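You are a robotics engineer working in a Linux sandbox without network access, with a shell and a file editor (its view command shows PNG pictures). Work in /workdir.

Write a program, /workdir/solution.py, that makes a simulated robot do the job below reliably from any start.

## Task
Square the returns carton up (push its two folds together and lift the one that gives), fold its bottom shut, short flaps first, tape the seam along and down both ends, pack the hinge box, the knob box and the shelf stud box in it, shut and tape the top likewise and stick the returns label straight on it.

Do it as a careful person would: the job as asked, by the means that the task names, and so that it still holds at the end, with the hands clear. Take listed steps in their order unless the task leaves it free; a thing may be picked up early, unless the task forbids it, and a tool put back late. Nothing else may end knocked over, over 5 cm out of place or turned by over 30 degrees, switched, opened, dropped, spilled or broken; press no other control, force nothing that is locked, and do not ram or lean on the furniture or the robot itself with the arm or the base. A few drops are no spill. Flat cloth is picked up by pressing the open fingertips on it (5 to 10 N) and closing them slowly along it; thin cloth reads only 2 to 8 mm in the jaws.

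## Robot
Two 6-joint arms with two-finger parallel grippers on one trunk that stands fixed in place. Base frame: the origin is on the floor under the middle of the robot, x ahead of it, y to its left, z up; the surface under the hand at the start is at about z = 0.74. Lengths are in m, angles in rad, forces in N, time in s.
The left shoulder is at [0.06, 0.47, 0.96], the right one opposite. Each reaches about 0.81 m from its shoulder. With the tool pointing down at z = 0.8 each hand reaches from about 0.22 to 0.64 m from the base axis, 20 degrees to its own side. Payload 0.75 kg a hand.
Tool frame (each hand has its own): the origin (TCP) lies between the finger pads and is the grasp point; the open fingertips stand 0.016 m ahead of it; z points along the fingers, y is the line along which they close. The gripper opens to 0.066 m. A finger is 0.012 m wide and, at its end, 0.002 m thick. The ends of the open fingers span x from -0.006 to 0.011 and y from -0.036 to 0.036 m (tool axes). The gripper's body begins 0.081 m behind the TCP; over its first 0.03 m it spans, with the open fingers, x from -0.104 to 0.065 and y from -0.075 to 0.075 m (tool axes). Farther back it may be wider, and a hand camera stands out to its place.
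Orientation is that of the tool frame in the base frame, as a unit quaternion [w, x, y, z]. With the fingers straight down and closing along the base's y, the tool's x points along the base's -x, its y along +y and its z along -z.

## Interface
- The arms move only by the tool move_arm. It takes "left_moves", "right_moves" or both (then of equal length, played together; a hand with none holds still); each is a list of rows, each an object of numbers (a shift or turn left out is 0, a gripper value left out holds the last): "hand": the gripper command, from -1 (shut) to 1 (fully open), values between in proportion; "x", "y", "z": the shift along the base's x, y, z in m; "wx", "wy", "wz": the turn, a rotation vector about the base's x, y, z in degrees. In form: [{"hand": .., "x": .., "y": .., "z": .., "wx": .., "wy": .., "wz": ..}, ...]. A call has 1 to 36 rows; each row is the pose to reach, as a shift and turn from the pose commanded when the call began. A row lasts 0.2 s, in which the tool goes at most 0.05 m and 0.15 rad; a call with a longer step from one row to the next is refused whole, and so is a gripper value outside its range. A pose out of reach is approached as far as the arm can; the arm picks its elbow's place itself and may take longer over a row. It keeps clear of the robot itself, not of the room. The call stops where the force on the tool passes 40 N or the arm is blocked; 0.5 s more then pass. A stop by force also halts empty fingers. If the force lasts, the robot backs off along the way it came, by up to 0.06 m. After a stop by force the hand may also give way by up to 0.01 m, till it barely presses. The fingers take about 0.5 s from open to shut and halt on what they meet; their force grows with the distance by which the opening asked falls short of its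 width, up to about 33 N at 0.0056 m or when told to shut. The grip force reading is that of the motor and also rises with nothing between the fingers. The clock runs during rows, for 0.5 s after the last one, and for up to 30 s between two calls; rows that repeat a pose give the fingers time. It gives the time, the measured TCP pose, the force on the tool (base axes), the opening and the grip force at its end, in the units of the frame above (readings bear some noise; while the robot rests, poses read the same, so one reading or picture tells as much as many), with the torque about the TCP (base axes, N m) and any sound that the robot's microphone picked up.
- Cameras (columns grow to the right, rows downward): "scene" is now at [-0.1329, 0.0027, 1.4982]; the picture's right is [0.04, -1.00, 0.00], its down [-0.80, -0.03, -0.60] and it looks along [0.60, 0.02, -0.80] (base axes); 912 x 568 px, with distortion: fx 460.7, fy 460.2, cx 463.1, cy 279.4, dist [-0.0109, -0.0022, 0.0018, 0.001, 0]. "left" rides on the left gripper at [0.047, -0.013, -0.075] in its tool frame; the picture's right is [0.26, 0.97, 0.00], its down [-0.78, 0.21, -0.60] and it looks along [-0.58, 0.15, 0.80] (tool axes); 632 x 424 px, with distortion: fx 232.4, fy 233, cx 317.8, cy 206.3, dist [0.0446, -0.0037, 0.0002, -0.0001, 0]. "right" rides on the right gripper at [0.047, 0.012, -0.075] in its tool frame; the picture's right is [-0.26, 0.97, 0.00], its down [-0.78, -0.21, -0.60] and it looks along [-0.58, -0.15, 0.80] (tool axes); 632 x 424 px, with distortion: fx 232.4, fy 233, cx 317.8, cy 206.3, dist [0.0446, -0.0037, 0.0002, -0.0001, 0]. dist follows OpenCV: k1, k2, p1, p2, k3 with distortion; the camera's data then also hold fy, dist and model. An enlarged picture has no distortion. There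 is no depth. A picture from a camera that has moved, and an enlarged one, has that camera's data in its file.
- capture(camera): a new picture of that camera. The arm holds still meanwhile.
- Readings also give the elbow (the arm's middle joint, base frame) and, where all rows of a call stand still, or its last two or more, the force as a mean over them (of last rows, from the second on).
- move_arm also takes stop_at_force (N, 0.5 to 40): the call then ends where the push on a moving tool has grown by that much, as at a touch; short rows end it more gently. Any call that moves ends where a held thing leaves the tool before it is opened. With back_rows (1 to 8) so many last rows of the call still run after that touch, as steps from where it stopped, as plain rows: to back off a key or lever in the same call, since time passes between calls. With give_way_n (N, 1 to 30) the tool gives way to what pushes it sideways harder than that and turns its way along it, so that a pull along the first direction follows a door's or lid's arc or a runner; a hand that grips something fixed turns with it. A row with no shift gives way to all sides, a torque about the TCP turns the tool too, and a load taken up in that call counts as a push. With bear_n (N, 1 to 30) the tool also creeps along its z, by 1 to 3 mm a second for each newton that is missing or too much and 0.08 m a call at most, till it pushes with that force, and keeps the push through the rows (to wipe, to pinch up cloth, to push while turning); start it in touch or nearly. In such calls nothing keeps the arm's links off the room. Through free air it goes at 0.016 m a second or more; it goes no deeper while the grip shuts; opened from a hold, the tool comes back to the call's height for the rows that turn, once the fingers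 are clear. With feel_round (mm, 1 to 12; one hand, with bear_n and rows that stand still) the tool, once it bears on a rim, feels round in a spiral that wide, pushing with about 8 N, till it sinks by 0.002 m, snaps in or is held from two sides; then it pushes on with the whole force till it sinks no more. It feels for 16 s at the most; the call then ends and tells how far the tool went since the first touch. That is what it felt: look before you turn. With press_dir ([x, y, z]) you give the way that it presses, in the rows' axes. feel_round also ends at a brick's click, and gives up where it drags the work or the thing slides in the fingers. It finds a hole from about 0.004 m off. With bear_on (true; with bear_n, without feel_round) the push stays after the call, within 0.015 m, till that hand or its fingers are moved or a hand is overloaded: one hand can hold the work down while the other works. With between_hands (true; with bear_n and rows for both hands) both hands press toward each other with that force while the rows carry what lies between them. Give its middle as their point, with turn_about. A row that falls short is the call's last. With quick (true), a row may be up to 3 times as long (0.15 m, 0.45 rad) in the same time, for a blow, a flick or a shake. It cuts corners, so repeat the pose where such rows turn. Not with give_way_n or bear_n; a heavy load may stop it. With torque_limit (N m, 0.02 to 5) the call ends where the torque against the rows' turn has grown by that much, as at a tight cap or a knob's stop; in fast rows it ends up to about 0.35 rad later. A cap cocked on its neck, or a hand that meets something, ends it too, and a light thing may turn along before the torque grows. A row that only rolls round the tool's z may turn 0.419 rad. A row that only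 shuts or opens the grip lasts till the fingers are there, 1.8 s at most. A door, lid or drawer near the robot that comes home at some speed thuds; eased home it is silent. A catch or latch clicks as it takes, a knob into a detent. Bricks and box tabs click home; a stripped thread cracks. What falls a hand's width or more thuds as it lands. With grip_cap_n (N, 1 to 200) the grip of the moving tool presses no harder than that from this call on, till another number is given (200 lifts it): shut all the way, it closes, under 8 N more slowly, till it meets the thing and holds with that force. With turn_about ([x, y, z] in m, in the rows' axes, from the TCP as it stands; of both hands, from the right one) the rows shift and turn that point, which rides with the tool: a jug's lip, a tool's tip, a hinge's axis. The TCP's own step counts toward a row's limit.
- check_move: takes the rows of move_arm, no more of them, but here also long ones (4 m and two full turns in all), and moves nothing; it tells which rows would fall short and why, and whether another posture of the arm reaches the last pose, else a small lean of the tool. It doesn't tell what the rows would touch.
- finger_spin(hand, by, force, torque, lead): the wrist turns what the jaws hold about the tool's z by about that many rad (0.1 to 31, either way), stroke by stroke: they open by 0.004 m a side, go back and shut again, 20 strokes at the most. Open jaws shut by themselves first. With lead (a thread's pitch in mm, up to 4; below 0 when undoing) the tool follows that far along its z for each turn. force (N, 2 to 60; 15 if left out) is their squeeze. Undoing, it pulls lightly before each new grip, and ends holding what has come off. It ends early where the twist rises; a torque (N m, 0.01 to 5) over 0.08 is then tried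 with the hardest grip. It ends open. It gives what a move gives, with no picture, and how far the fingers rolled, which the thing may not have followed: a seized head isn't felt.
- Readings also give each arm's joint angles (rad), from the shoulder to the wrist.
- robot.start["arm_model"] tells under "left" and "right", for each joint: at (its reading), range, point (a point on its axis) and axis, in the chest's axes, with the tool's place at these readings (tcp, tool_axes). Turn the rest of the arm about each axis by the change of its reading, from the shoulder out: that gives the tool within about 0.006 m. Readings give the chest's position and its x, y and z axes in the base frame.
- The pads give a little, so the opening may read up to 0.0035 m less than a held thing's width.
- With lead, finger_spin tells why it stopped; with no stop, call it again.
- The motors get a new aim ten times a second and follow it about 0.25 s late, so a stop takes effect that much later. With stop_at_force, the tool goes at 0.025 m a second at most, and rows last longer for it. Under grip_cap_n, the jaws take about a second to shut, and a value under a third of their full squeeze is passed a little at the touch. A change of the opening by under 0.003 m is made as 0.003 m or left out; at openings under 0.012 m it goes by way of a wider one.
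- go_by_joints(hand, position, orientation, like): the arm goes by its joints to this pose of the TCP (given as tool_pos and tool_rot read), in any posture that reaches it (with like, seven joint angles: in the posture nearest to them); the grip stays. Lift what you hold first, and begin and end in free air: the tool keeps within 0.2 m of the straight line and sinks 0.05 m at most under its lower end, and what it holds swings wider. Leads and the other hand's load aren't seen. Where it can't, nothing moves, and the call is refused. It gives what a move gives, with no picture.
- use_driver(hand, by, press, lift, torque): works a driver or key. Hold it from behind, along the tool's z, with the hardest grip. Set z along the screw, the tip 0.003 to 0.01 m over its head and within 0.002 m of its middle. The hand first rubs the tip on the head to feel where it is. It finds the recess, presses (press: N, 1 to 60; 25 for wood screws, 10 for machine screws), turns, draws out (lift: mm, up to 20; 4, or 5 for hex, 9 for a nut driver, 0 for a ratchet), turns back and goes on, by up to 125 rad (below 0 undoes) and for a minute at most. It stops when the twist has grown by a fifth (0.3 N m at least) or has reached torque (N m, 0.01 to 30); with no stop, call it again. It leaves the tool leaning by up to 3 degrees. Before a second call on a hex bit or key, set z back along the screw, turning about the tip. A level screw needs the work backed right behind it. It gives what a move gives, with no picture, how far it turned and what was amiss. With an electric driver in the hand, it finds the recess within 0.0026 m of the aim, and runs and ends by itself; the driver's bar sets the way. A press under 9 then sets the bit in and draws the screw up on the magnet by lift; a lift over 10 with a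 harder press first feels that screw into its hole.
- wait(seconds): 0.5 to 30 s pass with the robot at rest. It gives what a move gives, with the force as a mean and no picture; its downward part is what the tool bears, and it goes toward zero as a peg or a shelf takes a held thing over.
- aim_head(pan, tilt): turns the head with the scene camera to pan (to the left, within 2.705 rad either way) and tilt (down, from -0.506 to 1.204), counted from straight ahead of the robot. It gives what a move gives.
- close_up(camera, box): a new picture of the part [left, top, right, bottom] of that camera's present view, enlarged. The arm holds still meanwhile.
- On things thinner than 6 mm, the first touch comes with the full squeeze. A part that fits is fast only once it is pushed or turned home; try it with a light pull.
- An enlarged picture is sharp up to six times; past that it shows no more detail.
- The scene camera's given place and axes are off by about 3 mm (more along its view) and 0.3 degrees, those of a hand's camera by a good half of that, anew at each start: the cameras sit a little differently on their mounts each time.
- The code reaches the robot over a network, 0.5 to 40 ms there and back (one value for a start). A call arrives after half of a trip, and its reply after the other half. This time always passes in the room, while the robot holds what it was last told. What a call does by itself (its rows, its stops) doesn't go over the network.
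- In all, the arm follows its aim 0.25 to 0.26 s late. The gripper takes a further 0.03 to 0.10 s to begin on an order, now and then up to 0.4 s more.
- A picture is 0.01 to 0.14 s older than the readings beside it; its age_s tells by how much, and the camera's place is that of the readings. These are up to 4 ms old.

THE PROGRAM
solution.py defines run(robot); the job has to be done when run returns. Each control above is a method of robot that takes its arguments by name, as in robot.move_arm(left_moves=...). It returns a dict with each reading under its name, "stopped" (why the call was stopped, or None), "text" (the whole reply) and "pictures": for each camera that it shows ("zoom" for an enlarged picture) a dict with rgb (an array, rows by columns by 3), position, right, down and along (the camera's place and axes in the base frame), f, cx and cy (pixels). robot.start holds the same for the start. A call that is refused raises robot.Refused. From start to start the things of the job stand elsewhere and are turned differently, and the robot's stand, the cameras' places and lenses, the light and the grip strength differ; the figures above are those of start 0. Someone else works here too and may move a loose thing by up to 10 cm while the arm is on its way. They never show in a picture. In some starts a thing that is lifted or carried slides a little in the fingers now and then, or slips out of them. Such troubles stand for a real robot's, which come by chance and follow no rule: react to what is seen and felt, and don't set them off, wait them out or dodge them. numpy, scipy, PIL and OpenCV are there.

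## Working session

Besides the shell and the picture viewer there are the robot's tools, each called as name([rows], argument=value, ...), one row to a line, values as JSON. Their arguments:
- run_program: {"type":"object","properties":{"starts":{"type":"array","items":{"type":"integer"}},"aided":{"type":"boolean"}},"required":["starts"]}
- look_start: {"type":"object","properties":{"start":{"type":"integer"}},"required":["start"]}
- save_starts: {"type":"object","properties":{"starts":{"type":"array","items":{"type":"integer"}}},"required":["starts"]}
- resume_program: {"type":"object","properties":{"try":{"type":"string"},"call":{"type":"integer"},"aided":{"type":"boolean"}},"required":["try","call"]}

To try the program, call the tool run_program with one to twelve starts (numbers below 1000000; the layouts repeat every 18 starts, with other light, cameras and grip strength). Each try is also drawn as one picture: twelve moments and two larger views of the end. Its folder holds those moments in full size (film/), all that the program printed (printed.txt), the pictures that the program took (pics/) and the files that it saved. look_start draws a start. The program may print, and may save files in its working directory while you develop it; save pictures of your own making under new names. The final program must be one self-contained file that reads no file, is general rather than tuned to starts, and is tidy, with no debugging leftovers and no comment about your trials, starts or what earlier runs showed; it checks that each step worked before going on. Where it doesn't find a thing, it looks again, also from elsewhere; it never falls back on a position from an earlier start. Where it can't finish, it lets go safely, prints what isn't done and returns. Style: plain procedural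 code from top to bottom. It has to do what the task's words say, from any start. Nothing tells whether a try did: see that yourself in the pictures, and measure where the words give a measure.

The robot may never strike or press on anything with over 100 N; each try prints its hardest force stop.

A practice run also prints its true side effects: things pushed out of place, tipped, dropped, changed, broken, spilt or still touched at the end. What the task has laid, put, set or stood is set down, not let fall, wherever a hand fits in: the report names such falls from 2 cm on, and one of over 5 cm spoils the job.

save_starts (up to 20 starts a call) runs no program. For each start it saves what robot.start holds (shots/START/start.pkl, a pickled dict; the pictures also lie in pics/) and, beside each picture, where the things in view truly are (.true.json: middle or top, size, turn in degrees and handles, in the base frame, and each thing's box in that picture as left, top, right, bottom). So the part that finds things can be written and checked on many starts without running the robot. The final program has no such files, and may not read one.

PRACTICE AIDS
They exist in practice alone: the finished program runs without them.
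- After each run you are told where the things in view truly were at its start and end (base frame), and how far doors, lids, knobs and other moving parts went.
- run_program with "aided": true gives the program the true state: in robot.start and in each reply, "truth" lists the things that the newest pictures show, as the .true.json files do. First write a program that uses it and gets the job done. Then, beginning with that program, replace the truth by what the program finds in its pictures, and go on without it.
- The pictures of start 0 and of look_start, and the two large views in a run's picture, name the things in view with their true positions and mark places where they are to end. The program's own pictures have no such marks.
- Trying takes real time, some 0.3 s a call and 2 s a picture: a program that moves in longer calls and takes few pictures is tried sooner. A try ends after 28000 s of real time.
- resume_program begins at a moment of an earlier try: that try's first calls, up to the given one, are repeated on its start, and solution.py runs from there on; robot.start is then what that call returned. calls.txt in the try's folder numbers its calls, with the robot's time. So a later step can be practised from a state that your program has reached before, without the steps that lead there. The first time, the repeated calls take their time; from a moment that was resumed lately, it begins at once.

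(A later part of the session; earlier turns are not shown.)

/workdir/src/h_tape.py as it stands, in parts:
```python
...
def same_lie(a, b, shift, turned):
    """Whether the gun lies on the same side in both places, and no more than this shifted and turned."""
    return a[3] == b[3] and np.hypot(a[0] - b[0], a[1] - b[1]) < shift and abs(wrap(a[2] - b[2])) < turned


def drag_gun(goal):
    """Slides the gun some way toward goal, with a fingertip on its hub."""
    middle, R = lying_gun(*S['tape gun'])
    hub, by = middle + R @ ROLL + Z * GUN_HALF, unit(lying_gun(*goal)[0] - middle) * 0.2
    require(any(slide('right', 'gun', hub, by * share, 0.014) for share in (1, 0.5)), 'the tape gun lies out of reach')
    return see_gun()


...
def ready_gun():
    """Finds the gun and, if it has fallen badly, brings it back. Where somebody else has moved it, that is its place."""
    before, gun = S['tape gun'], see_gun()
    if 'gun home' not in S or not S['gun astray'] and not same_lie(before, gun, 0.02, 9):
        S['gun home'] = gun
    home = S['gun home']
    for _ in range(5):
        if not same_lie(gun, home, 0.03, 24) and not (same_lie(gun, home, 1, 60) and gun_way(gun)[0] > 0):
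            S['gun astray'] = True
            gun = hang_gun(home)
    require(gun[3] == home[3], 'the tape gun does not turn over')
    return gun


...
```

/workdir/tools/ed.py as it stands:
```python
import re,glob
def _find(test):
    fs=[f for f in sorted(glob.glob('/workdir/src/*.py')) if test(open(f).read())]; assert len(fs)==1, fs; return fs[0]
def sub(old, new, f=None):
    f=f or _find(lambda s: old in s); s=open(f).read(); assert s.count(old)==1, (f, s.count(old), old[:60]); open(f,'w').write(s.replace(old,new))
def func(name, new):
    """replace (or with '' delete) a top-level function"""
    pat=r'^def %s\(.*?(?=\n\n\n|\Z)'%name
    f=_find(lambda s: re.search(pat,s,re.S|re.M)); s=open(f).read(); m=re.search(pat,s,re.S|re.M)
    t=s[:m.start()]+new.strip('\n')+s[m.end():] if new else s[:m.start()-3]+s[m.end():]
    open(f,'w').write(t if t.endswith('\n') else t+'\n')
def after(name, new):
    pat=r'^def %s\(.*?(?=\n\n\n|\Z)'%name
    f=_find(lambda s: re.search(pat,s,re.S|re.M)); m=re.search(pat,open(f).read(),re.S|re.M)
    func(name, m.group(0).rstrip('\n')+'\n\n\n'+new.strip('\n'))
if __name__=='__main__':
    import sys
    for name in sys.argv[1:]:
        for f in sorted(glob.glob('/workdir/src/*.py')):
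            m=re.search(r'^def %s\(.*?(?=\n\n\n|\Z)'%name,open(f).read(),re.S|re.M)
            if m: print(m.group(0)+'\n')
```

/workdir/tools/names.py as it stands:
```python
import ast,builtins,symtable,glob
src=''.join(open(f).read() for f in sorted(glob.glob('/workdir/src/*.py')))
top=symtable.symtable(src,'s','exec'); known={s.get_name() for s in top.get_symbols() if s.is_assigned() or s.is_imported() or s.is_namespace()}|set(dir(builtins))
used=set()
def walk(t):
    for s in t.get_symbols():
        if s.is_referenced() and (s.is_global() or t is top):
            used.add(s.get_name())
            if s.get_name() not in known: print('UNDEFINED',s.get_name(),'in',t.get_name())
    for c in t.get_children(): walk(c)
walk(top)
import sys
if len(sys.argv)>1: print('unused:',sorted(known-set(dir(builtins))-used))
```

```bash
cd /workdir && ls -d runs/149* && tr -s ' ' < runs/149_start46/log.txt | sed 's/ l\[.* r\[/ r[/; s/ real=.*//' | cut -c1-110 | head -40
```

```text
runs/149_start46
 REPLAY DIFFERS [ 0.001 -0.004 0.002 -0.094 -0.063 0.069 0.024]
 MOVED #1046 returns carton [12. 25. 0.] -12 hand 0.57
 MOVED #1046 hinge box [28. 23. 0.] -13 hand 0.65
 MOVED #1046 knob box [28. 26. 0.] -13 hand 0.63
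 MOVED #1046 shelf stud box [27. 40. 0.] -13 hand 0.63
 gun [ 0.71 -0.796] 92 no truth 1
 gun [ 0.71 -0.796] 92 no truth 1
 press #1069 r[ 0.707 -0.759 0.811] lag[-3 0 -9] F[-1 0 10] o0
 nudge #1070 r[ 0.524 -0.647 0.786] lag[ 6 2 16] F[ 4 -1 -3] o0
 nudge #1071 r[ 0.523 -0.647 0.837] lag[ 6 2 15] F[ 4 0 -1] o0
 gun [ 0.717 -0.797] 91 no truth 1
MARK 1073 hang_gun t=1229
 gun [ 0.717 -0.796] 91 no truth 1
 press #1086 r[ 0.712 -0.764 0.811] lag[-1 3 -8] F[ 4 -2 7] o0
 MOVED #1087 blue tape gun [-174. 109. 0.] 1 hand 0.23
 nudge #1087 r[ 0.54 -0.654 0.81 ] lag[-5 6 -7] F[ 4 -4 11] o0
 nudge #1088 r[ 0.531 -0.648 0.837] lag[ 4 0 16] F[ 1 -1 -3] o0
 gun [ 0.538 -0.683] 93 err [-4. -1.] -0.1 1
MARK 1101 hang_gun t=1257
 gun [ 0.537 -0.683] 93 err [-5. -1.] 0.4 1
 press #1114 r[ 0.542 -0.651 0.813] lag[ -2 0 -12] F[-8 2 19] o0
 MOVED #1115 blue tape gun [-153. 105. 0.] 8 hand 0.22
 nudge #1115 r[ 0.384 -0.545 0.814] lag[-17 8 -14] F[ 7 -4 17] o0
 nudge #1116 r[ 0.358 -0.535 0.842] lag[ 8 -1 9] F[ 0 0 -2] o0
 gun [ 0.379 -0.574] 103 err [-4. -1.] 0.0 1
MARK 1120 hang_gun t=1276
 gun [ 0.378 -0.573] 103 err [-5. -0.] 0.2 1
 gun by hand [ 0.379 -0.576] 102 err [-4. -3.] -1.0
 gripped o21.8 miss[0 1 1] lag3 F5
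 nudge #1142 r[ 0.268 -0.647 0.857] lag[10 -5 9] F[ 0 -1 -2] o53
 gun [ 0.385 -0.582] 26 err [-2. 3.] -1.0 1
MARK 1144 hang_gun t=1311
 gun [ 0.384 -0.582] 26 err [-3. 3.] -1.2 1
 gun by hand [ 0.381 -0.589] 25 err [-6. -4.] -1.8
 gripped o19.7 miss[0 1 1] lag1 F1
MARK 1157 take_gun t=1328
 nudge #1162 r[ 0.332 -0.612 0.833] lag[ 8 -3 12] F[ 0 0 -3] o46
 gun [ 0.383 -0.584] 9 err [-1. 3.] -0.1 1
MARK 1164 put_gun_back t=1341
```

```bash
cd /workdir && PYTHONPATH=tools python3 - <<'P'
from ed import *
sub("by * share, 0.014)","by * share, 0.019)")
sub("""    for _ in range(5):
        if not same_lie(gun, home, 0.03, 24)""","""    for _ in range(7):
        if not same_lie(gun, home, 0.03, 24)""")
P
./b.sh && cp -r src dev/src_150 && df -h . | tail -1
```

```text
built
/dev/vda        252G   11G   71G  14% /
```

run_program(starts=[27,45,63,43,53,48,39,58,62,41,42,47], aided=true)

```text
start 27: the program ran to its end; ended at 1960 s after 1749 calls; force stops 0; side effects: none; picture: runs/150_start27/film.png
truly, at the start (base frame, m): returns carton middle [0.306, -0.247, 0.742], turned -90.0 degrees; hinge box middle [0.245, 0.158, 0.759], turned -104.0 degrees; returns carton inside top [0.262, -0.247, 0.818], turned -90.0 degrees; knob box middle [0.239, -0.03, 0.759], turned 106.0 degrees; shelf stud box middle [0.402, -0.079, 0.754], turned -23.0 degrees; returns label middle [0.365, 0.119, 0.815], turned -54.0 degrees; label feeder middle [0.386, 0.134, 0.777], turned -54.0 degrees; returns carton back top flap middle [0.395, -0.397, 0.751], turned to 0.0 degrees (shut 90.0, open 0.0); returns carton back wall middle [0.306, -0.397, 0.751], turned to 178.0 degrees (shut 90.0, open 0.0); returns carton front top flap middle [0.395, -0.247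, 0.742], turned to 0.0 degrees (shut 90.0, open 0.0); returns carton left top flap middle [0.392, -0.212, 0.748], turned to 0.0 degrees (shut 90.0, open 0.0); returns carton left wall middle [0.307, -0.212, 0.748], turned to 2.0 degrees (shut 90.0, open 0.0); leaflet middle [0.609, -0.269, 0.873], turned -92.0 degrees; returns carton back bottom flap middle [0.217, -0.397, 0.751], turned to 0.0 degrees (shut 90.0, open 0.0); returns carton front bottom flap middle [0.218, -0.247, 0.742], turned to 0.0 degrees (shut 90.0, open 0.0); returns carton left bottom flap middle [0.222, -0.212, 0.748], turned to 0.0 degrees (shut 90.0, open 0.0)
truly, at the end (base frame, m): returns carton middle [0.394, 0.035, 0.792], turned -16.0 degrees; hinge box middle [0.371, -0.034, 0.763], turned -100.0 degrees; knob box middle [0.381, -0.036, 0.801], turned 83.0 degrees; shelf stud box middle [0.428, -0.044, 0.761], turned -99.0 degrees; returns label middle [0.395, -0.024, 0.846], turned -106.0 degrees; blue tape gun middle [0.356, -0.66, 0.769], turned -14.0 degrees
truly, parts that move: returns carton back top flap turns from 90 (shut) to 0 (open) degrees: 0 at the start, -109.9 to 90.3 on the way, 90.2 at the end; returns carton back wall turns from 90 (shut) to 0 (open) degrees: 178 at the start, 45 to 178 on the way, 92.6 at the end; returns carton front top flap turns from 90 (shut) to 0 (open) degrees: 0 at the start, -119 to 90.3 on the way, 89.8 at the end; returns carton left top flap turns from 90 (shut) to 0 (open) degrees: 0 at the start, -1.9 to 157.8 on the way, 95 at the end; returns carton left wall turns from 90 (shut) to 0 (open) degrees: 2 at the start, 2 to 135 on the way, 87.4 at the end; returns carton back bottom flap turns from 90 (shut) to 0 (open) degrees: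 0 at the start, -10 to 90.4 on the way, 90 at the end; returns carton front bottom flap turns from 90 (shut) to 0 (open) degrees: 0 at the start, -0.1 to 90.4 on the way, 90 at the end; returns carton left bottom flap turns from 90 (shut) to 0 (open) degrees: 0 at the start, -9.2 to 151.3 on the way, 89.7 at the end
Trying again, because the carton has been moved
Trying again, because the carton has been moved
The carton is packed, taped and labelled.

start 45: the program ran to its end; ended at 1372 s after 1232 calls; force stops 0; side effects: rt knobs on the floor; picture: runs/150_start45/film.png
truly, at the start (base frame, m): returns carton middle [0.306, -0.247, 0.742], turned -90.0 degrees; hinge box middle [0.245, 0.158, 0.759], turned -104.0 degrees; returns carton inside top [0.262, -0.247, 0.818], turned -90.0 degrees; knob box middle [0.239, -0.03, 0.759], turned 106.0 degrees; shelf stud box middle [0.402, -0.079, 0.754], turned -24.0 degrees; returns label middle [0.365, 0.119, 0.815], turned -54.0 degrees; leaflet middle [0.609, -0.269, 0.873], turned -92.0 degrees; returns carton back top flap middle [0.395, -0.397, 0.751], turned to 0.0 degrees (shut 90.0, open 0.0); returns carton front top flap middle [0.395, -0.247, 0.742], turned to 0.0 degrees (shut 90.0, open 0.0); returns carton left top flap middle [0.391, -0.212, 0.748], turned to 0.0 degrees (shut 90.0, open 0.0); returns carton back wall middle [0.306, -0.397, 0.751], turned to 178.0 degrees (shut 90.0, open 0.0); label feeder middle [0.386, 0.134, 0.777], turned -54.0 degrees; returns carton left wall middle [0.307, -0.212, 0.748], turned to 2.0 degrees (shut 90.0, open 0.0); returns carton back bottom flap middle [0.217, -0.397, 0.751], turned to 0.0 degrees (shut 90.0, open 0.0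); returns carton front bottom flap middle [0.218, -0.247, 0.742], turned to 0.0 degrees (shut 90.0, open 0.0); returns carton left bottom flap middle [0.222, -0.212, 0.748], turned to 0.0 degrees (shut 90.0, open 0.0)
truly, at the end (base frame, m): returns carton middle [0.364, -0.124, 0.792], turned -171.0 degrees; hinge box middle [0.367, -0.042, 0.765], turned -80.0 degrees; returns carton inside top [0.352, -0.048, 0.748], turned -171.0 degrees; knob box middle [0.426, 0.797, 0.023], turned 91.0 degrees; returns label middle [0.384, 0.214, 0.815], turned -23.0 degrees; blue tape gun middle [0.355, -0.658, 0.769], turned -13.0 degrees
truly, parts that move: returns carton back top flap turns from 90 (shut) to 0 (open) degrees: 0 at the start, -114.3 to 5.8 on the way, -63.1 at the end; returns carton front top flap turns from 90 (shut) to 0 (open) degrees: 0 at the start, -117.2 to 11.2 on the way, -64.9 at the end; returns carton left top flap turns from 90 (shut) to 0 (open) degrees: 0 at the start, -1.4 to 0 on the way, -1.1 at the end; returns carton back wall turns from 90 (shut) to 0 (open) degrees: 178 at the start, 45 to 178 on the way, 92.6 at the end; returns carton left wall turns from 90 (shut) to 0 (open) degrees: 2 at the start, 2 to 135 on the way, 87.4 at the end; returns carton back bottom flap turns from 90 (shut) to 0 (open) degrees: 0 at the start, -10.7 to 90.4 on the way, 90 at the end; returns carton front bottom flap turns from 90 (shut) to 0 (open) degrees: 0 at the start, -0.8 to 90.3 on the way, 90 at the end; returns carton left bottom flap turns from 90 (shut) to 0 (open) degrees: 0 at the start, -9.2 to 149.5 on the way, 89.7 at the end
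Trying again, because the fingertips have not met the folds
   MOVED #441 shelf stud box [-1. 53.  0.] -27 hand 0.20
   STOP #441 stopped in row 7 (left hand): the arm was blocked (hand on something outside); the commanded pose is now the measured one
Trying again, because an arm has met something on its way
Trying again, because the knob box has landed on something
Trying again, because the knob box is not under the hand
   MOVED #1216 knob box [-20.   7.   0.] -2 hand 0.04
   MOVED #1220 knob box [-13.  26.   2.] -51 hand 0.04
Stopped, because the fingers have missed the knob box. Not done: packing the boxes, folding its top shut, taping its top, labelling it.

start 63: the program ran to its end; ended at 1917 s after 1728 calls; force stops 1, the hardest at 46 N; side effects: none; picture: runs/150_start63/film.png
truly, at the start (base frame, m): returns carton middle [0.306, -0.247, 0.742], turned -90.0 degrees; hinge box middle [0.245, 0.158, 0.759], turned -104.0 degrees; returns carton inside top [0.262, -0.247, 0.818], turned -90.0 degrees; knob box middle [0.239, -0.03, 0.759], turned 106.0 degrees; shelf stud box middle [0.402, -0.079, 0.754], turned -23.0 degrees; returns label middle [0.365, 0.119, 0.815], turned -54.0 degrees; returns carton back top flap middle [0.395, -0.397, 0.751], turned to 0.0 degrees (shut 90.0, open 0.0); label feeder middle [0.386, 0.134, 0.777], turned -54.0 degrees; returns carton back wall middle [0.306, -0.397, 0.751], turned to 178.0 degrees (shut 90.0, open 0.0); leaflet middle [0.609, -0.269, 0.873], turned -92.0 degrees; returns carton front top flap middle [0.395, -0.247, 0.742], turned to 0.0 degrees (shut 90.0, open 0.0); returns carton left wall middle [0.307, -0.212, 0.748], turned to 2.0 degrees (shut 90.0, open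 0.0); returns carton left bottom flap middle [0.222, -0.212, 0.748], turned to 0.0 degrees (shut 90.0, open 0.0); returns carton left top flap middle [0.392, -0.212, 0.748], turned to 0.0 degrees (shut 90.0, open 0.0); returns carton back bottom flap middle [0.217, -0.397, 0.751], turned to 0.0 degrees (shut 90.0, open 0.0); returns carton front bottom flap middle [0.218, -0.247, 0.742], turned to 0.0 degrees (shut 90.0, open 0.0)
truly, at the end (base frame, m): returns carton middle [0.325, -0.134, 0.792], turned 155.0 degrees; hinge box middle [0.364, -0.076, 0.764], turned 65.0 degrees; knob box middle [0.352, -0.07, 0.801], turned 67.0 degrees; shelf stud box middle [0.305, -0.05, 0.761], turned 66.0 degrees; returns label middle [0.382, -0.049, 0.846], turned -116.0 degrees; blue tape gun middle [0.357, -0.656, 0.769], turned -12.0 degrees
truly, parts that move: returns carton back top flap turns from 90 (shut) to 0 (open) degrees: 0 at the start, -109.8 to 90.4 on the way, 90.2 at the end; returns carton back wall turns from 90 (shut) to 0 (open) degrees: 178 at the start, 45 to 178 on the way, 89.5 at the end; returns carton front top flap turns from 90 (shut) to 0 (open) degrees: 0 at the start, -119.9 to 90.3 on the way, 89.9 at the end; returns carton left wall turns from 90 (shut) to 0 (open) degrees: 2 at the start, 2 to 135 on the way, 90.5 at the end; returns carton left bottom flap turns from 90 (shut) to 0 (open) degrees: 0 at the start, -7.8 to 150.4 on the way, 89.7 at the end; returns carton left top flap turns from 90 (shut) to 0 (open) degrees: 0 at the start, -1.9 to 156.1 on the way, 94.3 at the end; returns carton back bottom flap turns from 90 (shut) to 0 (open) degrees: 0 at the start, -10.2 to 90.4 on the way, 89.9 at the end; returns carton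 front bottom flap turns from 90 (shut) to 0 (open) degrees: 0 at the start, -0.1 to 90.4 on the way, 89.9 at the end
   STOP #300 stopped in row 1 (left hand): the force on the tool passed its limit at 46 N (the readings are from after the stop); the commanded pose i
Trying again, because the fingertips have not met the folds
The carton is packed, taped and labelled.

start 43: the program ran to its end; ended at 1932 s after 1708 calls; force stops 0; side effects: none; picture: runs/150_start43/film.png
truly, at the start (base frame, m): returns carton middle [0.456, -0.183, 0.742], turned -58.0 degrees; hinge box middle [0.47, 0.157, 0.759], turned 29.0 degrees; returns carton inside top [0.419, -0.207, 0.818], turned -58.0 degrees; knob box middle [0.495, 0.004, 0.759], turned 178.0 degrees; shelf stud box middle [0.642, -0.072, 0.754], turned 24.0 degrees; returns label middle [0.66, 0.116, 0.815], turned -66.0 degrees; returns carton left bottom flap middle [0.366, -0.199, 0.748], turned to 0.0 degrees (shut 90.0, open 0.0); returns carton front bottom flap middle [0.381, -0.231, 0.742], turned to 0.0 degrees (shut 90.0, open 0.0); returns carton left wall middle [0.438, -0.154, 0.748], turned to 2.0 degrees (shut 90.0, open 0.0); returns carton left top flap middle [0.51, -0.109, 0.748], turned to 0.0 degrees (shut 90.0, open 0.0); returns carton back bottom flap middle [0.461, -0.358, 0.751], turned to 0.0 degrees (shut 90.0, open 0.0); returns carton front top flap middle [0.532, -0.136, 0.742], turned to 0.0 degrees (shut 90.0, open 0.0); returns carton back wall middle [0.536, -0.31, 0.751], turned to 178.0 degrees (shut 90.0, open 0.0); returns carton back top flap middle [0.611, -0.263, 0.751], turned to 0.0 degrees (shut 90.0, open 0.0); label feeder middle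 [0.684, 0.127, 0.777], turned -66.0 degrees
truly, at the end (base frame, m): returns carton middle [0.417, -0.153, 0.792], turned 163.0 degrees; hinge box middle [0.447, -0.093, 0.764], turned 73.0 degrees; knob box middle [0.438, -0.081, 0.802], turned 74.0 degrees; shelf stud box middle [0.385, -0.071, 0.761], turned 75.0 degrees; returns label middle [0.443, -0.054, 0.846], turned -110.0 degrees; blue tape gun middle [0.562, -0.595, 0.769], turned 5.0 degrees
truly, parts that move: returns carton left bottom flap turns from 90 (shut) to 0 (open) degrees: 0 at the start, -8.8 to 151.5 on the way, 89.7 at the end; returns carton front bottom flap turns from 90 (shut) to 0 (open) degrees: 0 at the start, 0 to 90.4 on the way, 90 at the end; returns carton left wall turns from 90 (shut) to 0 (open) degrees: 2 at the start, 2 to 135 on the way, 89.8 at the end; returns carton left top flap turns from 90 (shut) to 0 (open) degrees: 0 at the start, -1.5 to 156.8 on the way, 94.6 at the end; returns carton back bottom flap turns from 90 (shut) to 0 (open) degrees: 0 at the start, -10.4 to 90.4 on the way, 90 at the end; returns carton front top flap turns from 90 (shut) to 0 (open) degrees: 0 at the start, -99.4 to 90.6 on the way, 89.9 at the end; returns carton back wall turns from 90 (shut) to 0 (open) degrees: 178 at the start, 45 to 178 on the way, 90.2 at the end; returns carton back top flap turns from 90 (shut) to 0 (open) degrees: 0 at the start, -101.3 to 90.3 on the way, 90.2 at the end
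   MOVED #102 knob box [27. 10.  0.] 0 hand 0.05
   MOVED #183 shelf stud box [-35.   5.   0.] 0 hand 0.04
Trying again, because an arm falls short
Trying again, because an arm falls short
The carton is packed, taped and labelled.

start 53: the program ran to its end; ended at 1606 s after 1476 calls; force stops 0; side effects: none; picture: runs/150_start53/film.png
truly, at the start (base frame, m): returns carton middle [0.428, -0.191, 0.742], turned -60.0 degrees; hinge box middle [0.348, 0.117, 0.759], turned -89.0 degrees; returns carton inside top [0.39, -0.214, 0.818], turned -60.0 degrees; knob box middle [0.381, 0.0, 0.759], turned -128.0 degrees; shelf stud box middle [0.492, 0.038, 0.754], turned -81.0 degrees; returns label middle [0.635, 0.173, 0.815], turned -88.0 degrees; returns carton left wall middle [0.411, -0.161, 0.748], turned to 2.0 degrees (shut 90.0, open 0.0); returns carton left bottom flap middle [0.337, -0.204, 0.748], turned to 0.0 degrees (shut 90.0, open 0.0); returns carton front bottom flap middle [0.352, -0.236, 0.742], turned to 0.0 degrees (shut 90.0, open 0.0); returns carton left top flap middle [0.484, -0.118, 0.748], turned to 0.0 degrees (shut 90.0, open 0.0); returns carton front top flap middle [0.505, -0.147, 0.742], turned to 0.0 degrees (shut 90.0, open 0.0); returns carton back wall middle [0.504, -0.321, 0.751], turned to 178.0 degrees (shut 90.0, open 0.0); returns carton back bottom flap middle [0.427, -0.365, 0.751], turned to 0.0 degrees (shut 90.0, open 0.0); returns carton back top flap middle [0.581, -0.276, 0.751], turned to 0.0 degrees (shut 90.0, open 0.0); label feeder middle [0.661, 0.174, 0.777], turned -88.0 degrees; blue tape gun middle [0.525, -0.52, 0.769], turned 22.0 degrees
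truly, at the end (base frame, m): returns carton middle [0.395, -0.031, 0.792], turned 160.0 degrees; hinge box middle [0.429, 0.03, 0.764], turned 70.0 degrees; knob box middle [0.419, 0.034, 0.802], turned -109.0 degrees; shelf stud box middle [0.371, 0.054, 0.761], turned 71.0 degrees; returns label middle [0.432, 0.068, 0.845], turned -108.0 degrees; blue tape gun middle [0.524, -0.518, 0.769], turned 24.0 degrees
truly, parts that move: returns carton left wall turns from 90 (shut) to 0 (open) degrees: 2 at the start, 2 to 135 on the way, 90.8 at the end; returns carton left bottom flap turns from 90 (shut) to 0 (open) degrees: 0 at the start, -8.6 to 150.8 on the way, 89.7 at the end; returns carton front bottom flap turns from 90 (shut) to 0 (open) degrees: 0 at the start, -0.3 to 90.3 on the way, 89.9 at the end; returns carton left top flap turns from 90 (shut) to 0 (open) degrees: 0 at the start, -1.5 to 153.4 on the way, 92.9 at the end; returns carton front top flap turns from 90 (shut) to 0 (open) degrees: 0 at the start, -105.4 to 90.3 on the way, 89.9 at the end; returns carton back wall turns from 90 (shut) to 0 (open) degrees: 178 at the start, 45 to 178 on the way, 89.2 at the end; returns carton back bottom flap turns from 90 (shut) to 0 (open) degrees: 0 at the start, -7.9 to 90.4 on the way, 89.9 at the end; returns carton back top flap turns from 90 (shut) to 0 (open) degrees: 0 at the start, -95.8 to 90.4 on the way, 90.2 at the end
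The carton is packed, taped and labelled.

start 48: the program ran to its end; ended at 1502 s after 1309 calls; force stops 0; side effects: none; picture: runs/150_start48/film.png
truly, at the start (base frame, m): hinge box middle [0.503, -0.082, 0.759], turned -149.0 degrees; returns carton inside top [0.467, -0.253, 0.818], turned -110.0 degrees; knob box middle [0.487, 0.038, 0.759], turned 85.0 degrees; shelf stud box middle [0.358, -0.124, 0.754], turned -162.0 degrees; returns label middle [0.578, 0.049, 0.815], turned -80.0 degrees; returns carton front bottom flap middle [0.426, -0.238, 0.742], turned to 0.0 degrees (shut 90.0, open 0.0); returns carton left bottom flap middle [0.441, -0.206, 0.748], turned to 0.0 degrees (shut 90.0, open 0.0); label feeder middle [0.604, 0.053, 0.777], turned -80.0 degrees; returns carton back bottom flap middle [0.376, -0.379, 0.751], turned to 0.0 degrees (shut 90.0, open 0.0); returns carton right bottom flap middle [0.367, -0.414, 0.744], turned to -0.0 degrees (shut 90.0, open 0.0); returns carton left wall middle [0.521, -0.235, 0.748], turned to 2.0 degrees (shut 90.0, open 0.0); returns carton back wall middle [0.459, -0.409, 0.751], turned to 178.0 degrees (shut 90.0, open 0.0); returns carton left top flap middle [0.601, -0.263, 0.748], turned to 0.0 degrees (shut 90.0, open 0.0); returns carton front top flap middle [0.593, -0.298, 0.742], turned to 0.0 degrees (shut 90.0, open 0.0); returns carton back top flap middle [0.543, -0.439, 0.751], turned to 0.0 degrees (shut 90.0, open 0.0)
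truly, at the end (base frame, m): returns carton middle [0.294, -0.111, 0.792], turned 178.0 degrees; hinge box middle [0.297, -0.056, 0.763], turned 89.0 degrees; returns carton inside top [0.297, -0.034, 0.748], turned 178.0 degrees; knob box middle [0.302, -0.048, 0.8], turned -90.0 degrees; shelf stud box middle [0.242, -0.039, 0.761], turned -87.0 degrees; returns label middle [0.578, 0.049, 0.815], turned -80.0 degrees; blue tape gun middle [0.493, -0.65, 0.769], turned 7.0 degrees
truly, parts that move: returns carton front bottom flap turns from 90 (shut) to 0 (open) degrees: 0 at the start, -0.1 to 90.4 on the way, 90 at the end; returns carton left bottom flap turns from 90 (shut) to 0 (open) degrees: 0 at the start, -10.4 to 151.1 on the way, 89.7 at the end; returns carton back bottom flap turns from 90 (shut) to 0 (open) degrees: 0 at the start, -10.6 to 90.4 on the way, 90 at the end; returns carton right bottom flap turns from 90 (shut) to 0 (open) degrees: -0 at the start, -8.5 to 151.2 on the way, 89.7 at the end; returns carton left wall turns from 90 (shut) to 0 (open) degrees: 2 at the start, 2 to 135 on the way, 87.4 at the end; returns carton back wall turns from 90 (shut) to 0 (open) degrees: 178 at the start, 45 to 178 on the way, 92.6 at the end; returns carton left top flap turns from 90 (shut) to 0 (open) degrees: 0 at the start, -1.9 to 154.7 on the way, 93 at the end; returns carton front top flap turns from 90 (shut) to 0 (open) degrees: 0 at the start, -115.9 to 90.4 on the way, 90.2 at the end
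   MOVED #75 knob box [-33.   4.   0.] 1 hand 0.04
   MOVED #216 hinge box [-9. 32.  0.] 1 hand 0.04
   STOP #879 stopped in row 1 (left hand): the held thing left the tool; the commanded pose is now the measured one
Trying again, because the shelf stud box has slipped
   STOP #981 stopped in row 10 (left hand): the held thing left the tool; the commanded pose is now the measured one
Trying again, because the knob box has slipped
   MOVED #997 shelf stud box [-18.   4.   3.] -2 hand 0.16
Trying again, because an arm falls short
Trying again, because an arm falls short
Trying again, because an arm falls short
Stopped, because an arm falls short. Not done: taping its top, labelling it.

start 39: the program ran to its end; ended at 489 s after 371 calls; force stops 0; side effects: none; picture: runs/150_start39/film.png
truly, at the start (base frame, m): returns carton middle [0.389, -0.041, 0.742], turned -114.0 degrees; hinge box middle [0.442, 0.133, 0.759], turned -9.0 degrees; returns carton inside top [0.348, -0.023, 0.818], turned -114.0 degrees; knob box middle [0.26, 0.187, 0.759], turned -75.0 degrees; shelf stud box middle [0.32, 0.311, 0.754], turned -73.0 degrees; returns label middle [0.451, 0.263, 0.815], turned -75.0 degrees; returns carton left wall middle [0.403, -0.008, 0.748], turned to 2.0 degrees (shut 90.0, open 0.0); returns carton front bottom flap middle [0.308, -0.005, 0.742], turned to 0.0 degrees (shut 90.0, open 0.0); returns carton left bottom flap middle [0.326, 0.026, 0.748], turned to 0.0 degrees (shut 90.0, open 0.0); returns carton back wall middle [0.329, -0.178, 0.751], turned to 178.0 degrees (shut 90.0, open 0.0); label feeder middle [0.476, 0.269, 0.777], turned -75.0 degrees; returns carton back bottom flap middle [0.247, -0.142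, 0.751], turned to 0.0 degrees (shut 90.0, open 0.0); returns carton front top flap middle [0.47, -0.077, 0.742], turned to 0.0 degrees (shut 90.0, open 0.0); returns carton left top flap middle [0.481, -0.043, 0.748], turned to 0.0 degrees (shut 90.0, open 0.0); returns carton back top flap middle [0.41, -0.214, 0.751], turned to 0.0 degrees (shut 90.0, open 0.0); leaflet middle [0.702, -0.026, 0.873], turned -94.0 degrees
truly, at the end (base frame, m): returns carton middle [0.338, -0.06, 0.866], turned -21.0 degrees; hinge box middle [0.437, 0.538, 0.759], turned -119.0 degrees; knob box middle [0.298, 0.538, 0.759], turned 60.0 degrees; shelf stud box middle [0.319, 0.42, 0.754], turned -151.0 degrees; returns label middle [0.451, 0.263, 0.815], turned -75.0 degrees
truly, parts that move: returns carton left wall turns from 90 (shut) to 0 (open) degrees: 2 at the start, 2 to 135 on the way, 87.9 at the end; returns carton front bottom flap turns from 90 (shut) to 0 (open) degrees: 0 at the start, 0 to 90.4 on the way, 53.3 at the end; returns carton left bottom flap turns from 90 (shut) to 0 (open) degrees: 0 at the start, -8.5 to 150.7 on the way, 91.4 at the end; returns carton back wall turns from 90 (shut) to 0 (open) degrees: 178 at the start, 45 to 178 on the way, 92.1 at the end; returns carton back bottom flap turns from 90 (shut) to 0 (open) degrees: 0 at the start, -12.1 to 82.1 on the way, 44.2 at the end; returns carton front top flap turns from 90 (shut) to 0 (open) degrees: 0 at the start, -0.6 to 6.6 on the way, 1.7 at the end; returns carton left top flap turns from 90 (shut) to 0 (open) degrees: 0 at the start, -1.4 to 0 on the way, -1.2 at the end; returns carton back top flap turns from 90 (shut) to 0 (open) degrees: 0 at the start, -0.6 to 8.5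 on the way, 1.6 at the end
   STOP #329 stopped in row 10 (right hand): the held thing left the tool; the commanded pose is now the measured one
Trying again, because the tape gun is not in the hand
Trying again, because I cannot find the tape gun
Stopped, because I cannot find the tape gun. Not done: taping its bottom, packing the boxes, folding its top shut, taping its top, labelling it.

start 58: the program ran to its end; ended at 1591 s after 1440 calls; force stops 0; side effects: none; picture: runs/150_start58/film.png
truly, at the start (base frame, m): returns carton middle [0.434, -0.154, 0.742], turned -91.0 degrees; hinge box middle [0.503, 0.21, 0.759], turned -86.0 degrees; returns carton inside top [0.389, -0.153, 0.818], turned -91.0 degrees; knob box middle [0.385, 0.104, 0.759], turned 10.0 degrees; shelf stud box middle [0.616, 0.061, 0.754], turned -178.0 degrees; returns label middle [0.605, 0.189, 0.815], turned -106.0 degrees; returns carton left bottom flap middle [0.349, -0.117, 0.748], turned to 0.0 degrees (shut 90.0, open 0.0); returns carton front bottom flap middle [0.345, -0.152, 0.742], turned to 0.0 degrees (shut 90.0, open 0.0); returns carton left wall middle [0.434, -0.118, 0.748], turned to 2.0 degrees (shut 90.0, open 0.0); returns carton back bottom flap middle [0.343, -0.302, 0.751], turned to 0.0 degrees (shut 90.0, open 0.0); returns carton left top flap middle [0.519, -0.12, 0.748], turned to 0.0 degrees (shut 90.0, open 0.0); returns carton back wall middle [0.432, -0.303, 0.751], turned to 178.0 degrees (shut 90.0, open 0.0); returns carton front top flap middle [0.523, -0.155, 0.742], turned to 0.0 degrees (shut 90.0, open 0.0); label feeder middle [0.63, 0.182, 0.777], turned -106.0 degrees; returns carton back top flap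 middle [0.52, -0.305, 0.751], turned to 0.0 degrees (shut 90.0, open 0.0)
truly, at the end (base frame, m): returns carton middle [0.355, -0.037, 0.792], turned 149.0 degrees; hinge box middle [0.405, 0.021, 0.764], turned 60.0 degrees; returns carton inside top [0.394, 0.029, 0.748], turned 149.0 degrees; knob box middle [0.39, 0.024, 0.801], turned 60.0 degrees; shelf stud box middle [0.35, 0.049, 0.761], turned 62.0 degrees; returns label middle [0.435, 0.061, 0.845], turned -109.0 degrees; blue tape gun middle [0.52, -0.525, 0.769], turned 10.0 degrees
truly, parts that move: returns carton left bottom flap turns from 90 (shut) to 0 (open) degrees: 0 at the start, -9 to 151.1 on the way, 89.7 at the end; returns carton front bottom flap turns from 90 (shut) to 0 (open) degrees: 0 at the start, -0.1 to 90.4 on the way, 89.9 at the end; returns carton left wall turns from 90 (shut) to 0 (open) degrees: 2 at the start, 2 to 135 on the way, 90.8 at the end; returns carton back bottom flap turns from 90 (shut) to 0 (open) degrees: 0 at the start, -10.6 to 90.4 on the way, 89.9 at the end; returns carton left top flap turns from 90 (shut) to 0 (open) degrees: 0 at the start, -1.6 to 155.7 on the way, 94.3 at the end; returns carton back wall turns from 90 (shut) to 0 (open) degrees: 178 at the start, 45 to 178 on the way, 89.2 at the end; returns carton front top flap turns from 90 (shut) to 0 (open) degrees: 0 at the start, -115.6 to 90.4 on the way, 90 at the end; returns carton back top flap turns from 90 (shut) to 0 (open) degrees: 0 at the start, -96.2 to 90.5 on the way, 90.2 at the end
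Stopped, because the label has gone on crooked. Not done: labelling it.

start 62: the program ran to its end; ended at 1631 s after 1453 calls; force stops 0; side effects: none; picture: runs/150_start62/film.png
truly, at the start (base frame, m): returns carton middle [0.421, -0.145, 0.742], turned -117.0 degrees; hinge box middle [0.334, 0.161, 0.759], turned -1.0 degrees; returns carton inside top [0.381, -0.125, 0.818], turned -117.0 degrees; knob box middle [0.467, 0.048, 0.759], turned -174.0 degrees; shelf stud box middle [0.596, -0.041, 0.754], turned -97.0 degrees; returns label middle [0.574, 0.117, 0.815], turned -91.0 degrees; label feeder middle [0.6, 0.117, 0.777], turned -91.0 degrees; returns carton back bottom flap middle [0.274, -0.239, 0.751], turned to 0.0 degrees (shut 90.0, open 0.0); returns carton left bottom flap middle [0.361, -0.076, 0.748], turned to 0.0 degrees (shut 90.0, open 0.0); returns carton front bottom flap middle [0.342, -0.105, 0.742], turned to 0.0 degrees (shut 90.0, open 0.0); returns carton back wall middle [0.353, -0.279, 0.751], turned to 178.0 degrees (shut 90.0, open 0.0); returns carton left wall middle [0.437, -0.114, 0.748], turned to 2.0 degrees (shut 90.0, open 0.0); returns carton back top flap middle [0.432, -0.319, 0.751], turned to 0.0 degrees (shut 90.0, open 0.0); returns carton front top flap middle [0.5, -0.186, 0.742], turned to 0.0 degrees (shut 90.0, open 0.0); returns carton left top flap middle [0.513, -0.153, 0.748], turned to 0.0 degrees (shut 90.0, open 0.0)
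truly, at the end (base frame, m): returns carton middle [0.364, -0.121, 0.792], turned 157.0 degrees; hinge box middle [0.401, -0.056, 0.764], turned 71.0 degrees; knob box middle [0.386, -0.051, 0.801], turned -108.0 degrees; shelf stud box middle [0.338, -0.031, 0.761], turned -108.0 degrees; returns label middle [0.402, -0.022, 0.846], turned -110.0 degrees; blue tape gun middle [0.529, -0.573, 0.769], turned 2.0 degrees
truly, parts that move: returns carton back bottom flap turns from 90 (shut) to 0 (open) degrees: 0 at the start, -7.9 to 90.4 on the way, 89.9 at the end; returns carton left bottom flap turns from 90 (shut) to 0 (open) degrees: 0 at the start, -7.9 to 151.3 on the way, 89.7 at the end; returns carton front bottom flap turns from 90 (shut) to 0 (open) degrees: 0 at the start, -0.4 to 90.4 on the way, 89.9 at the end; returns carton back wall turns from 90 (shut) to 0 (open) degrees: 178 at the start, 45 to 178 on the way, 92.6 at the end; returns carton left wall turns from 90 (shut) to 0 (open) degrees: 2 at the start, 2 to 135 on the way, 87.4 at the end; returns carton back top flap turns from 90 (shut) to 0 (open) degrees: 0 at the start, -117.9 to 90.3 on the way, 90.2 at the end; returns carton front top flap turns from 90 (shut) to 0 (open) degrees: 0 at the start, -110.5 to 90.5 on the way, 90.1 at the end; returns carton left top flap turns from 90 (shut) to 0 (open) degrees: 0 at the start, -1.3 to 158.4 on the way, 96 at the end
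   STOP #101 stopped in row 3 (left hand): the held thing left the tool; the commanded pose is now the measured one
Trying again, because the knob box has slipped
Trying again, because the carton has stayed flat
The carton is packed, taped and labelled.

start 41: the program ran to its end; ended at 2473 s after 2243 calls; force stops 1, the hardest at 40 N; side effects: none; picture: runs/150_start41/film.png
truly, at the start (base frame, m): returns carton middle [0.507, -0.152, 0.742], turned -100.0 degrees; hinge box middle [0.448, 0.242, 0.759], turned 179.0 degrees; returns carton inside top [0.463, -0.145, 0.818], turned -100.0 degrees; knob box middle [0.351, 0.072, 0.759], turned 33.0 degrees; shelf stud box middle [0.526, 0.04, 0.754], turned 158.0 degrees; returns label middle [0.585, 0.174, 0.815], turned -97.0 degrees; label feeder middle [0.611, 0.17, 0.777], turned -97.0 degrees; returns carton front bottom flap middle [0.419, -0.137, 0.742], turned to 0.0 degrees (shut 90.0, open 0.0); returns carton left bottom flap middle [0.429, -0.103, 0.748], turned to 0.0 degrees (shut 90.0, open 0.0); returns carton back bottom flap middle [0.394, -0.285, 0.751], turned to 0.0 degrees (shut 90.0, open 0.0); returns carton left wall middle [0.513, -0.118, 0.748], turned to 2.0 degrees (shut 90.0, open 0.0); returns carton back wall middle [0.482, -0.3, 0.751], turned to 178.0 degrees (shut 90.0, open 0.0); returns carton left top flap middle [0.596, -0.132, 0.748], turned to 0.0 degrees (shut 90.0, open 0.0); returns carton front top flap middle [0.594, -0.167, 0.742], turned to 0.0 degrees (shut 90.0, open 0.0); returns carton back top flap middle [0.569, -0.315, 0.751], turned to 0.0 degrees (shut 90.0, open 0.0)
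truly, at the end (base frame, m): returns carton middle [0.413, -0.061, 0.792], turned 163.0 degrees; hinge box middle [0.436, 0.008, 0.763], turned 75.0 degrees; knob box middle [0.426, 0.01, 0.801], turned 77.0 degrees; shelf stud box middle [0.367, 0.016, 0.761], turned -107.0 degrees; returns label middle [0.44, 0.047, 0.846], turned -106.0 degrees; blue tape gun middle [0.52, -0.555, 0.769], turned 37.0 degrees
truly, parts that move: returns carton front bottom flap turns from 90 (shut) to 0 (open) degrees: 0 at the start, -0.2 to 90.4 on the way, 89.8 at the end; returns carton left bottom flap turns from 90 (shut) to 0 (open) degrees: 0 at the start, -9.6 to 150.8 on the way, 89.7 at the end; returns carton back bottom flap turns from 90 (shut) to 0 (open) degrees: 0 at the start, -10.1 to 90.4 on the way, 89.8 at the end; returns carton left wall turns from 90 (shut) to 0 (open) degrees: 2 at the start, 2 to 135 on the way, 87.4 at the end; returns carton back wall turns from 90 (shut) to 0 (open) degrees: 178 at the start, 45 to 178 on the way, 92.6 at the end; returns carton left top flap turns from 90 (shut) to 0 (open) degrees: 0 at the start, -2 to 157.5 on the way, 94.6 at the end; returns carton front top flap turns from 90 (shut) to 0 (open) degrees: 0 at the start, -115.1 to 90.4 on the way, 89.2 at the end; returns carton back top flap turns from 90 (shut) to 0 (open) degrees: 0 at the start, -95 to 90.4 on the way, 89.5 at the end
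   MOVED #707 shelf stud box [-19. -79.   0.] 3 hand 0.06
Trying again, because the shelf stud box is not under the hand
   STOP #917 stopped in row 1 (right hand): the force on the tool passed its limit at 40 N (the readings are from after the stop); the commanded pose 
The carton is packed, taped and labelled.

start 42: the program ran to its end; ended at 1525 s after 1395 calls; force stops 1, the hardest at 40 N; side effects: none; picture: runs/150_start42/film.png
truly, at the start (base frame, m): returns carton middle [0.424, -0.061, 0.742], turned -84.0 degrees; hinge box middle [0.448, 0.281, 0.759], turned -33.0 degrees; returns carton inside top [0.38, -0.066, 0.818], turned -84.0 degrees; knob box middle [0.37, 0.113, 0.759], turned 163.0 degrees; shelf stud box middle [0.526, 0.162, 0.754], turned 54.0 degrees; returns label middle [0.557, 0.31, 0.815], turned -95.0 degrees; returns carton left bottom flap middle [0.336, -0.036, 0.748], turned to 0.0 degrees (shut 90.0, open 0.0); returns carton front bottom flap middle [0.336, -0.071, 0.742], turned to 0.0 degrees (shut 90.0, open 0.0); returns carton left wall middle [0.42, -0.026, 0.748], turned to 2.0 degrees (shut 90.0, open 0.0); returns carton left top flap middle [0.504, -0.017, 0.748], turned to 0.0 degrees (shut 90.0, open 0.0); returns carton back bottom flap middle [0.353, -0.22, 0.751], turned to 0.0 degrees (shut 90.0, open 0.0); returns carton front top flap middle [0.512, -0.051, 0.742], turned to 0.0 degrees (shut 90.0, open 0.0); returns carton back wall middle [0.441, -0.21, 0.751], turned to 178.0 degrees (shut 90.0, open 0.0); label feeder middle [0.583, 0.308, 0.777], turned -95.0 degrees; returns carton back top flap middle [0.529, -0.2, 0.751], turned to 0.0 degrees (shut 90.0,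 open 0.0); blue tape gun middle [0.436, -0.401, 0.769], turned 14.0 degrees
truly, at the end (base frame, m): returns carton middle [0.407, -0.043, 0.792], turned 161.0 degrees; hinge box middle [0.438, 0.02, 0.764], turned -108.0 degrees; knob box middle [0.427, 0.022, 0.802], turned -107.0 degrees; shelf stud box middle [0.377, 0.039, 0.761], turned 71.0 degrees; returns label middle [0.439, 0.055, 0.845], turned -109.0 degrees; blue tape gun middle [0.435, -0.403, 0.769], turned 14.0 degrees
truly, parts that move: returns carton left bottom flap turns from 90 (shut) to 0 (open) degrees: 0 at the start, -9.2 to 151.1 on the way, 89.7 at the end; returns carton front bottom flap turns from 90 (shut) to 0 (open) degrees: 0 at the start, -0.2 to 90.4 on the way, 90 at the end; returns carton left wall turns from 90 (shut) to 0 (open) degrees: 2 at the start, 2 to 135 on the way, 89.4 at the end; returns carton left top flap turns from 90 (shut) to 0 (open) degrees: 0 at the start, -1.4 to 157.2 on the way, 95.2 at the end; returns carton back bottom flap turns from 90 (shut) to 0 (open) degrees: 0 at the start, -10.6 to 90.4 on the way, 90 at the end; returns carton front top flap turns from 90 (shut) to 0 (open) degrees: 0 at the start, -107 to 90.6 on the way, 90.2 at the end; returns carton back wall turns from 90 (shut) to 0 (open) degrees: 178 at the start, 45 to 178 on the way, 90.6 at the end; returns carton back top flap turns from 90 (shut) to 0 (open) degrees: 0 at the start, -110.3 to 90.6 on the way, 90.3 at the end
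   STOP #510 stopped in row 1 (right hand): the force on the tool passed its limit at 40 N (the readings are from after the stop); the commanded pose 
Trying again, because the fingers have missed the handle of the tape gun
The carton is packed, taped and labelled.

start 47: the program ran to its end; ended at 1463 s after 1280 calls; force stops 0; side effects: none; picture: runs/150_start47/film.png
truly, at the start (base frame, m): returns carton middle [0.401, -0.153, 0.742], turned -97.0 degrees; hinge box middle [0.317, 0.29, 0.759], turned 82.0 degrees; returns carton inside top [0.357, -0.148, 0.818], turned -97.0 degrees; knob box middle [0.358, 0.055, 0.759], turned -103.0 degrees; shelf stud box middle [0.482, 0.039, 0.754], turned -87.0 degrees; returns label middle [0.587, 0.115, 0.815], turned -79.0 degrees; returns carton left bottom flap middle [0.321, -0.108, 0.748], turned to 0.0 degrees (shut 90.0, open 0.0); returns carton front bottom flap middle [0.313, -0.143, 0.742], turned to 0.0 degrees (shut 90.0, open 0.0); returns carton left wall middle [0.405, -0.118, 0.748], turned to 2.0 degrees (shut 90.0, open 0.0); returns carton left top flap middle [0.489, -0.128, 0.748], turned to 0.0 degrees (shut 90.0, open 0.0); returns carton back bottom flap middle [0.296, -0.292, 0.751], turned to 0.0 degrees (shut 90.0, open 0.0); returns carton front top flap middle [0.489, -0.163, 0.742], turned to 0.0 degrees (shut 90.0, open 0.0); returns carton back wall middle [0.384, -0.302, 0.751], turned to 178.0 degrees (shut 90.0, open 0.0); returns carton back top flap middle [0.472, -0.312, 0.751], turned to 0.0 degrees (shut 90.0, open 0.0); label feeder middle [0.613, 0.12, 0.777], turned -79.0 degrees; leaflet middle [0.752, -0.194, 0.873], turned -89.0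 degrees
truly, at the end (base frame, m): returns carton middle [0.37, -0.14, 0.792], turned 157.0 degrees; hinge box middle [0.405, -0.079, 0.764], turned -109.0 degrees; knob box middle [0.394, -0.078, 0.802], turned -109.0 degrees; shelf stud box middle [0.343, -0.053, 0.761], turned 71.0 degrees; returns label middle [0.408, -0.039, 0.845], turned -113.0 degrees; blue tape gun middle [0.499, -0.573, 0.769], turned 32.0 degrees
truly, parts that move: returns carton left bottom flap turns from 90 (shut) to 0 (open) degrees: 0 at the start, -9.5 to 151.6 on the way, 89.7 at the end; returns carton front bottom flap turns from 90 (shut) to 0 (open) degrees: 0 at the start, -0.4 to 90.4 on the way, 90 at the end; returns carton left wall turns from 90 (shut) to 0 (open) degrees: 2 at the start, 2 to 135 on the way, 87.6 at the end; returns carton left top flap turns from 90 (shut) to 0 (open) degrees: 0 at the start, -1.9 to 158.7 on the way, 96.1 at the end; returns carton back bottom flap turns from 90 (shut) to 0 (open) degrees: 0 at the start, -9.7 to 90.4 on the way, 90 at the end; returns carton front top flap turns from 90 (shut) to 0 (open) degrees: 0 at the start, -118.9 to 90.5 on the way, 90.1 at the end; returns carton back wall turns from 90 (shut) to 0 (open) degrees: 178 at the start, 45 to 178 on the way, 92.4 at the end; returns carton back top flap turns from 90 (shut) to 0 (open) degrees: 0 at the start, -113.2 to 90.4 on the way, 90.2 at the end
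The carton is packed, taped and labelled.
```

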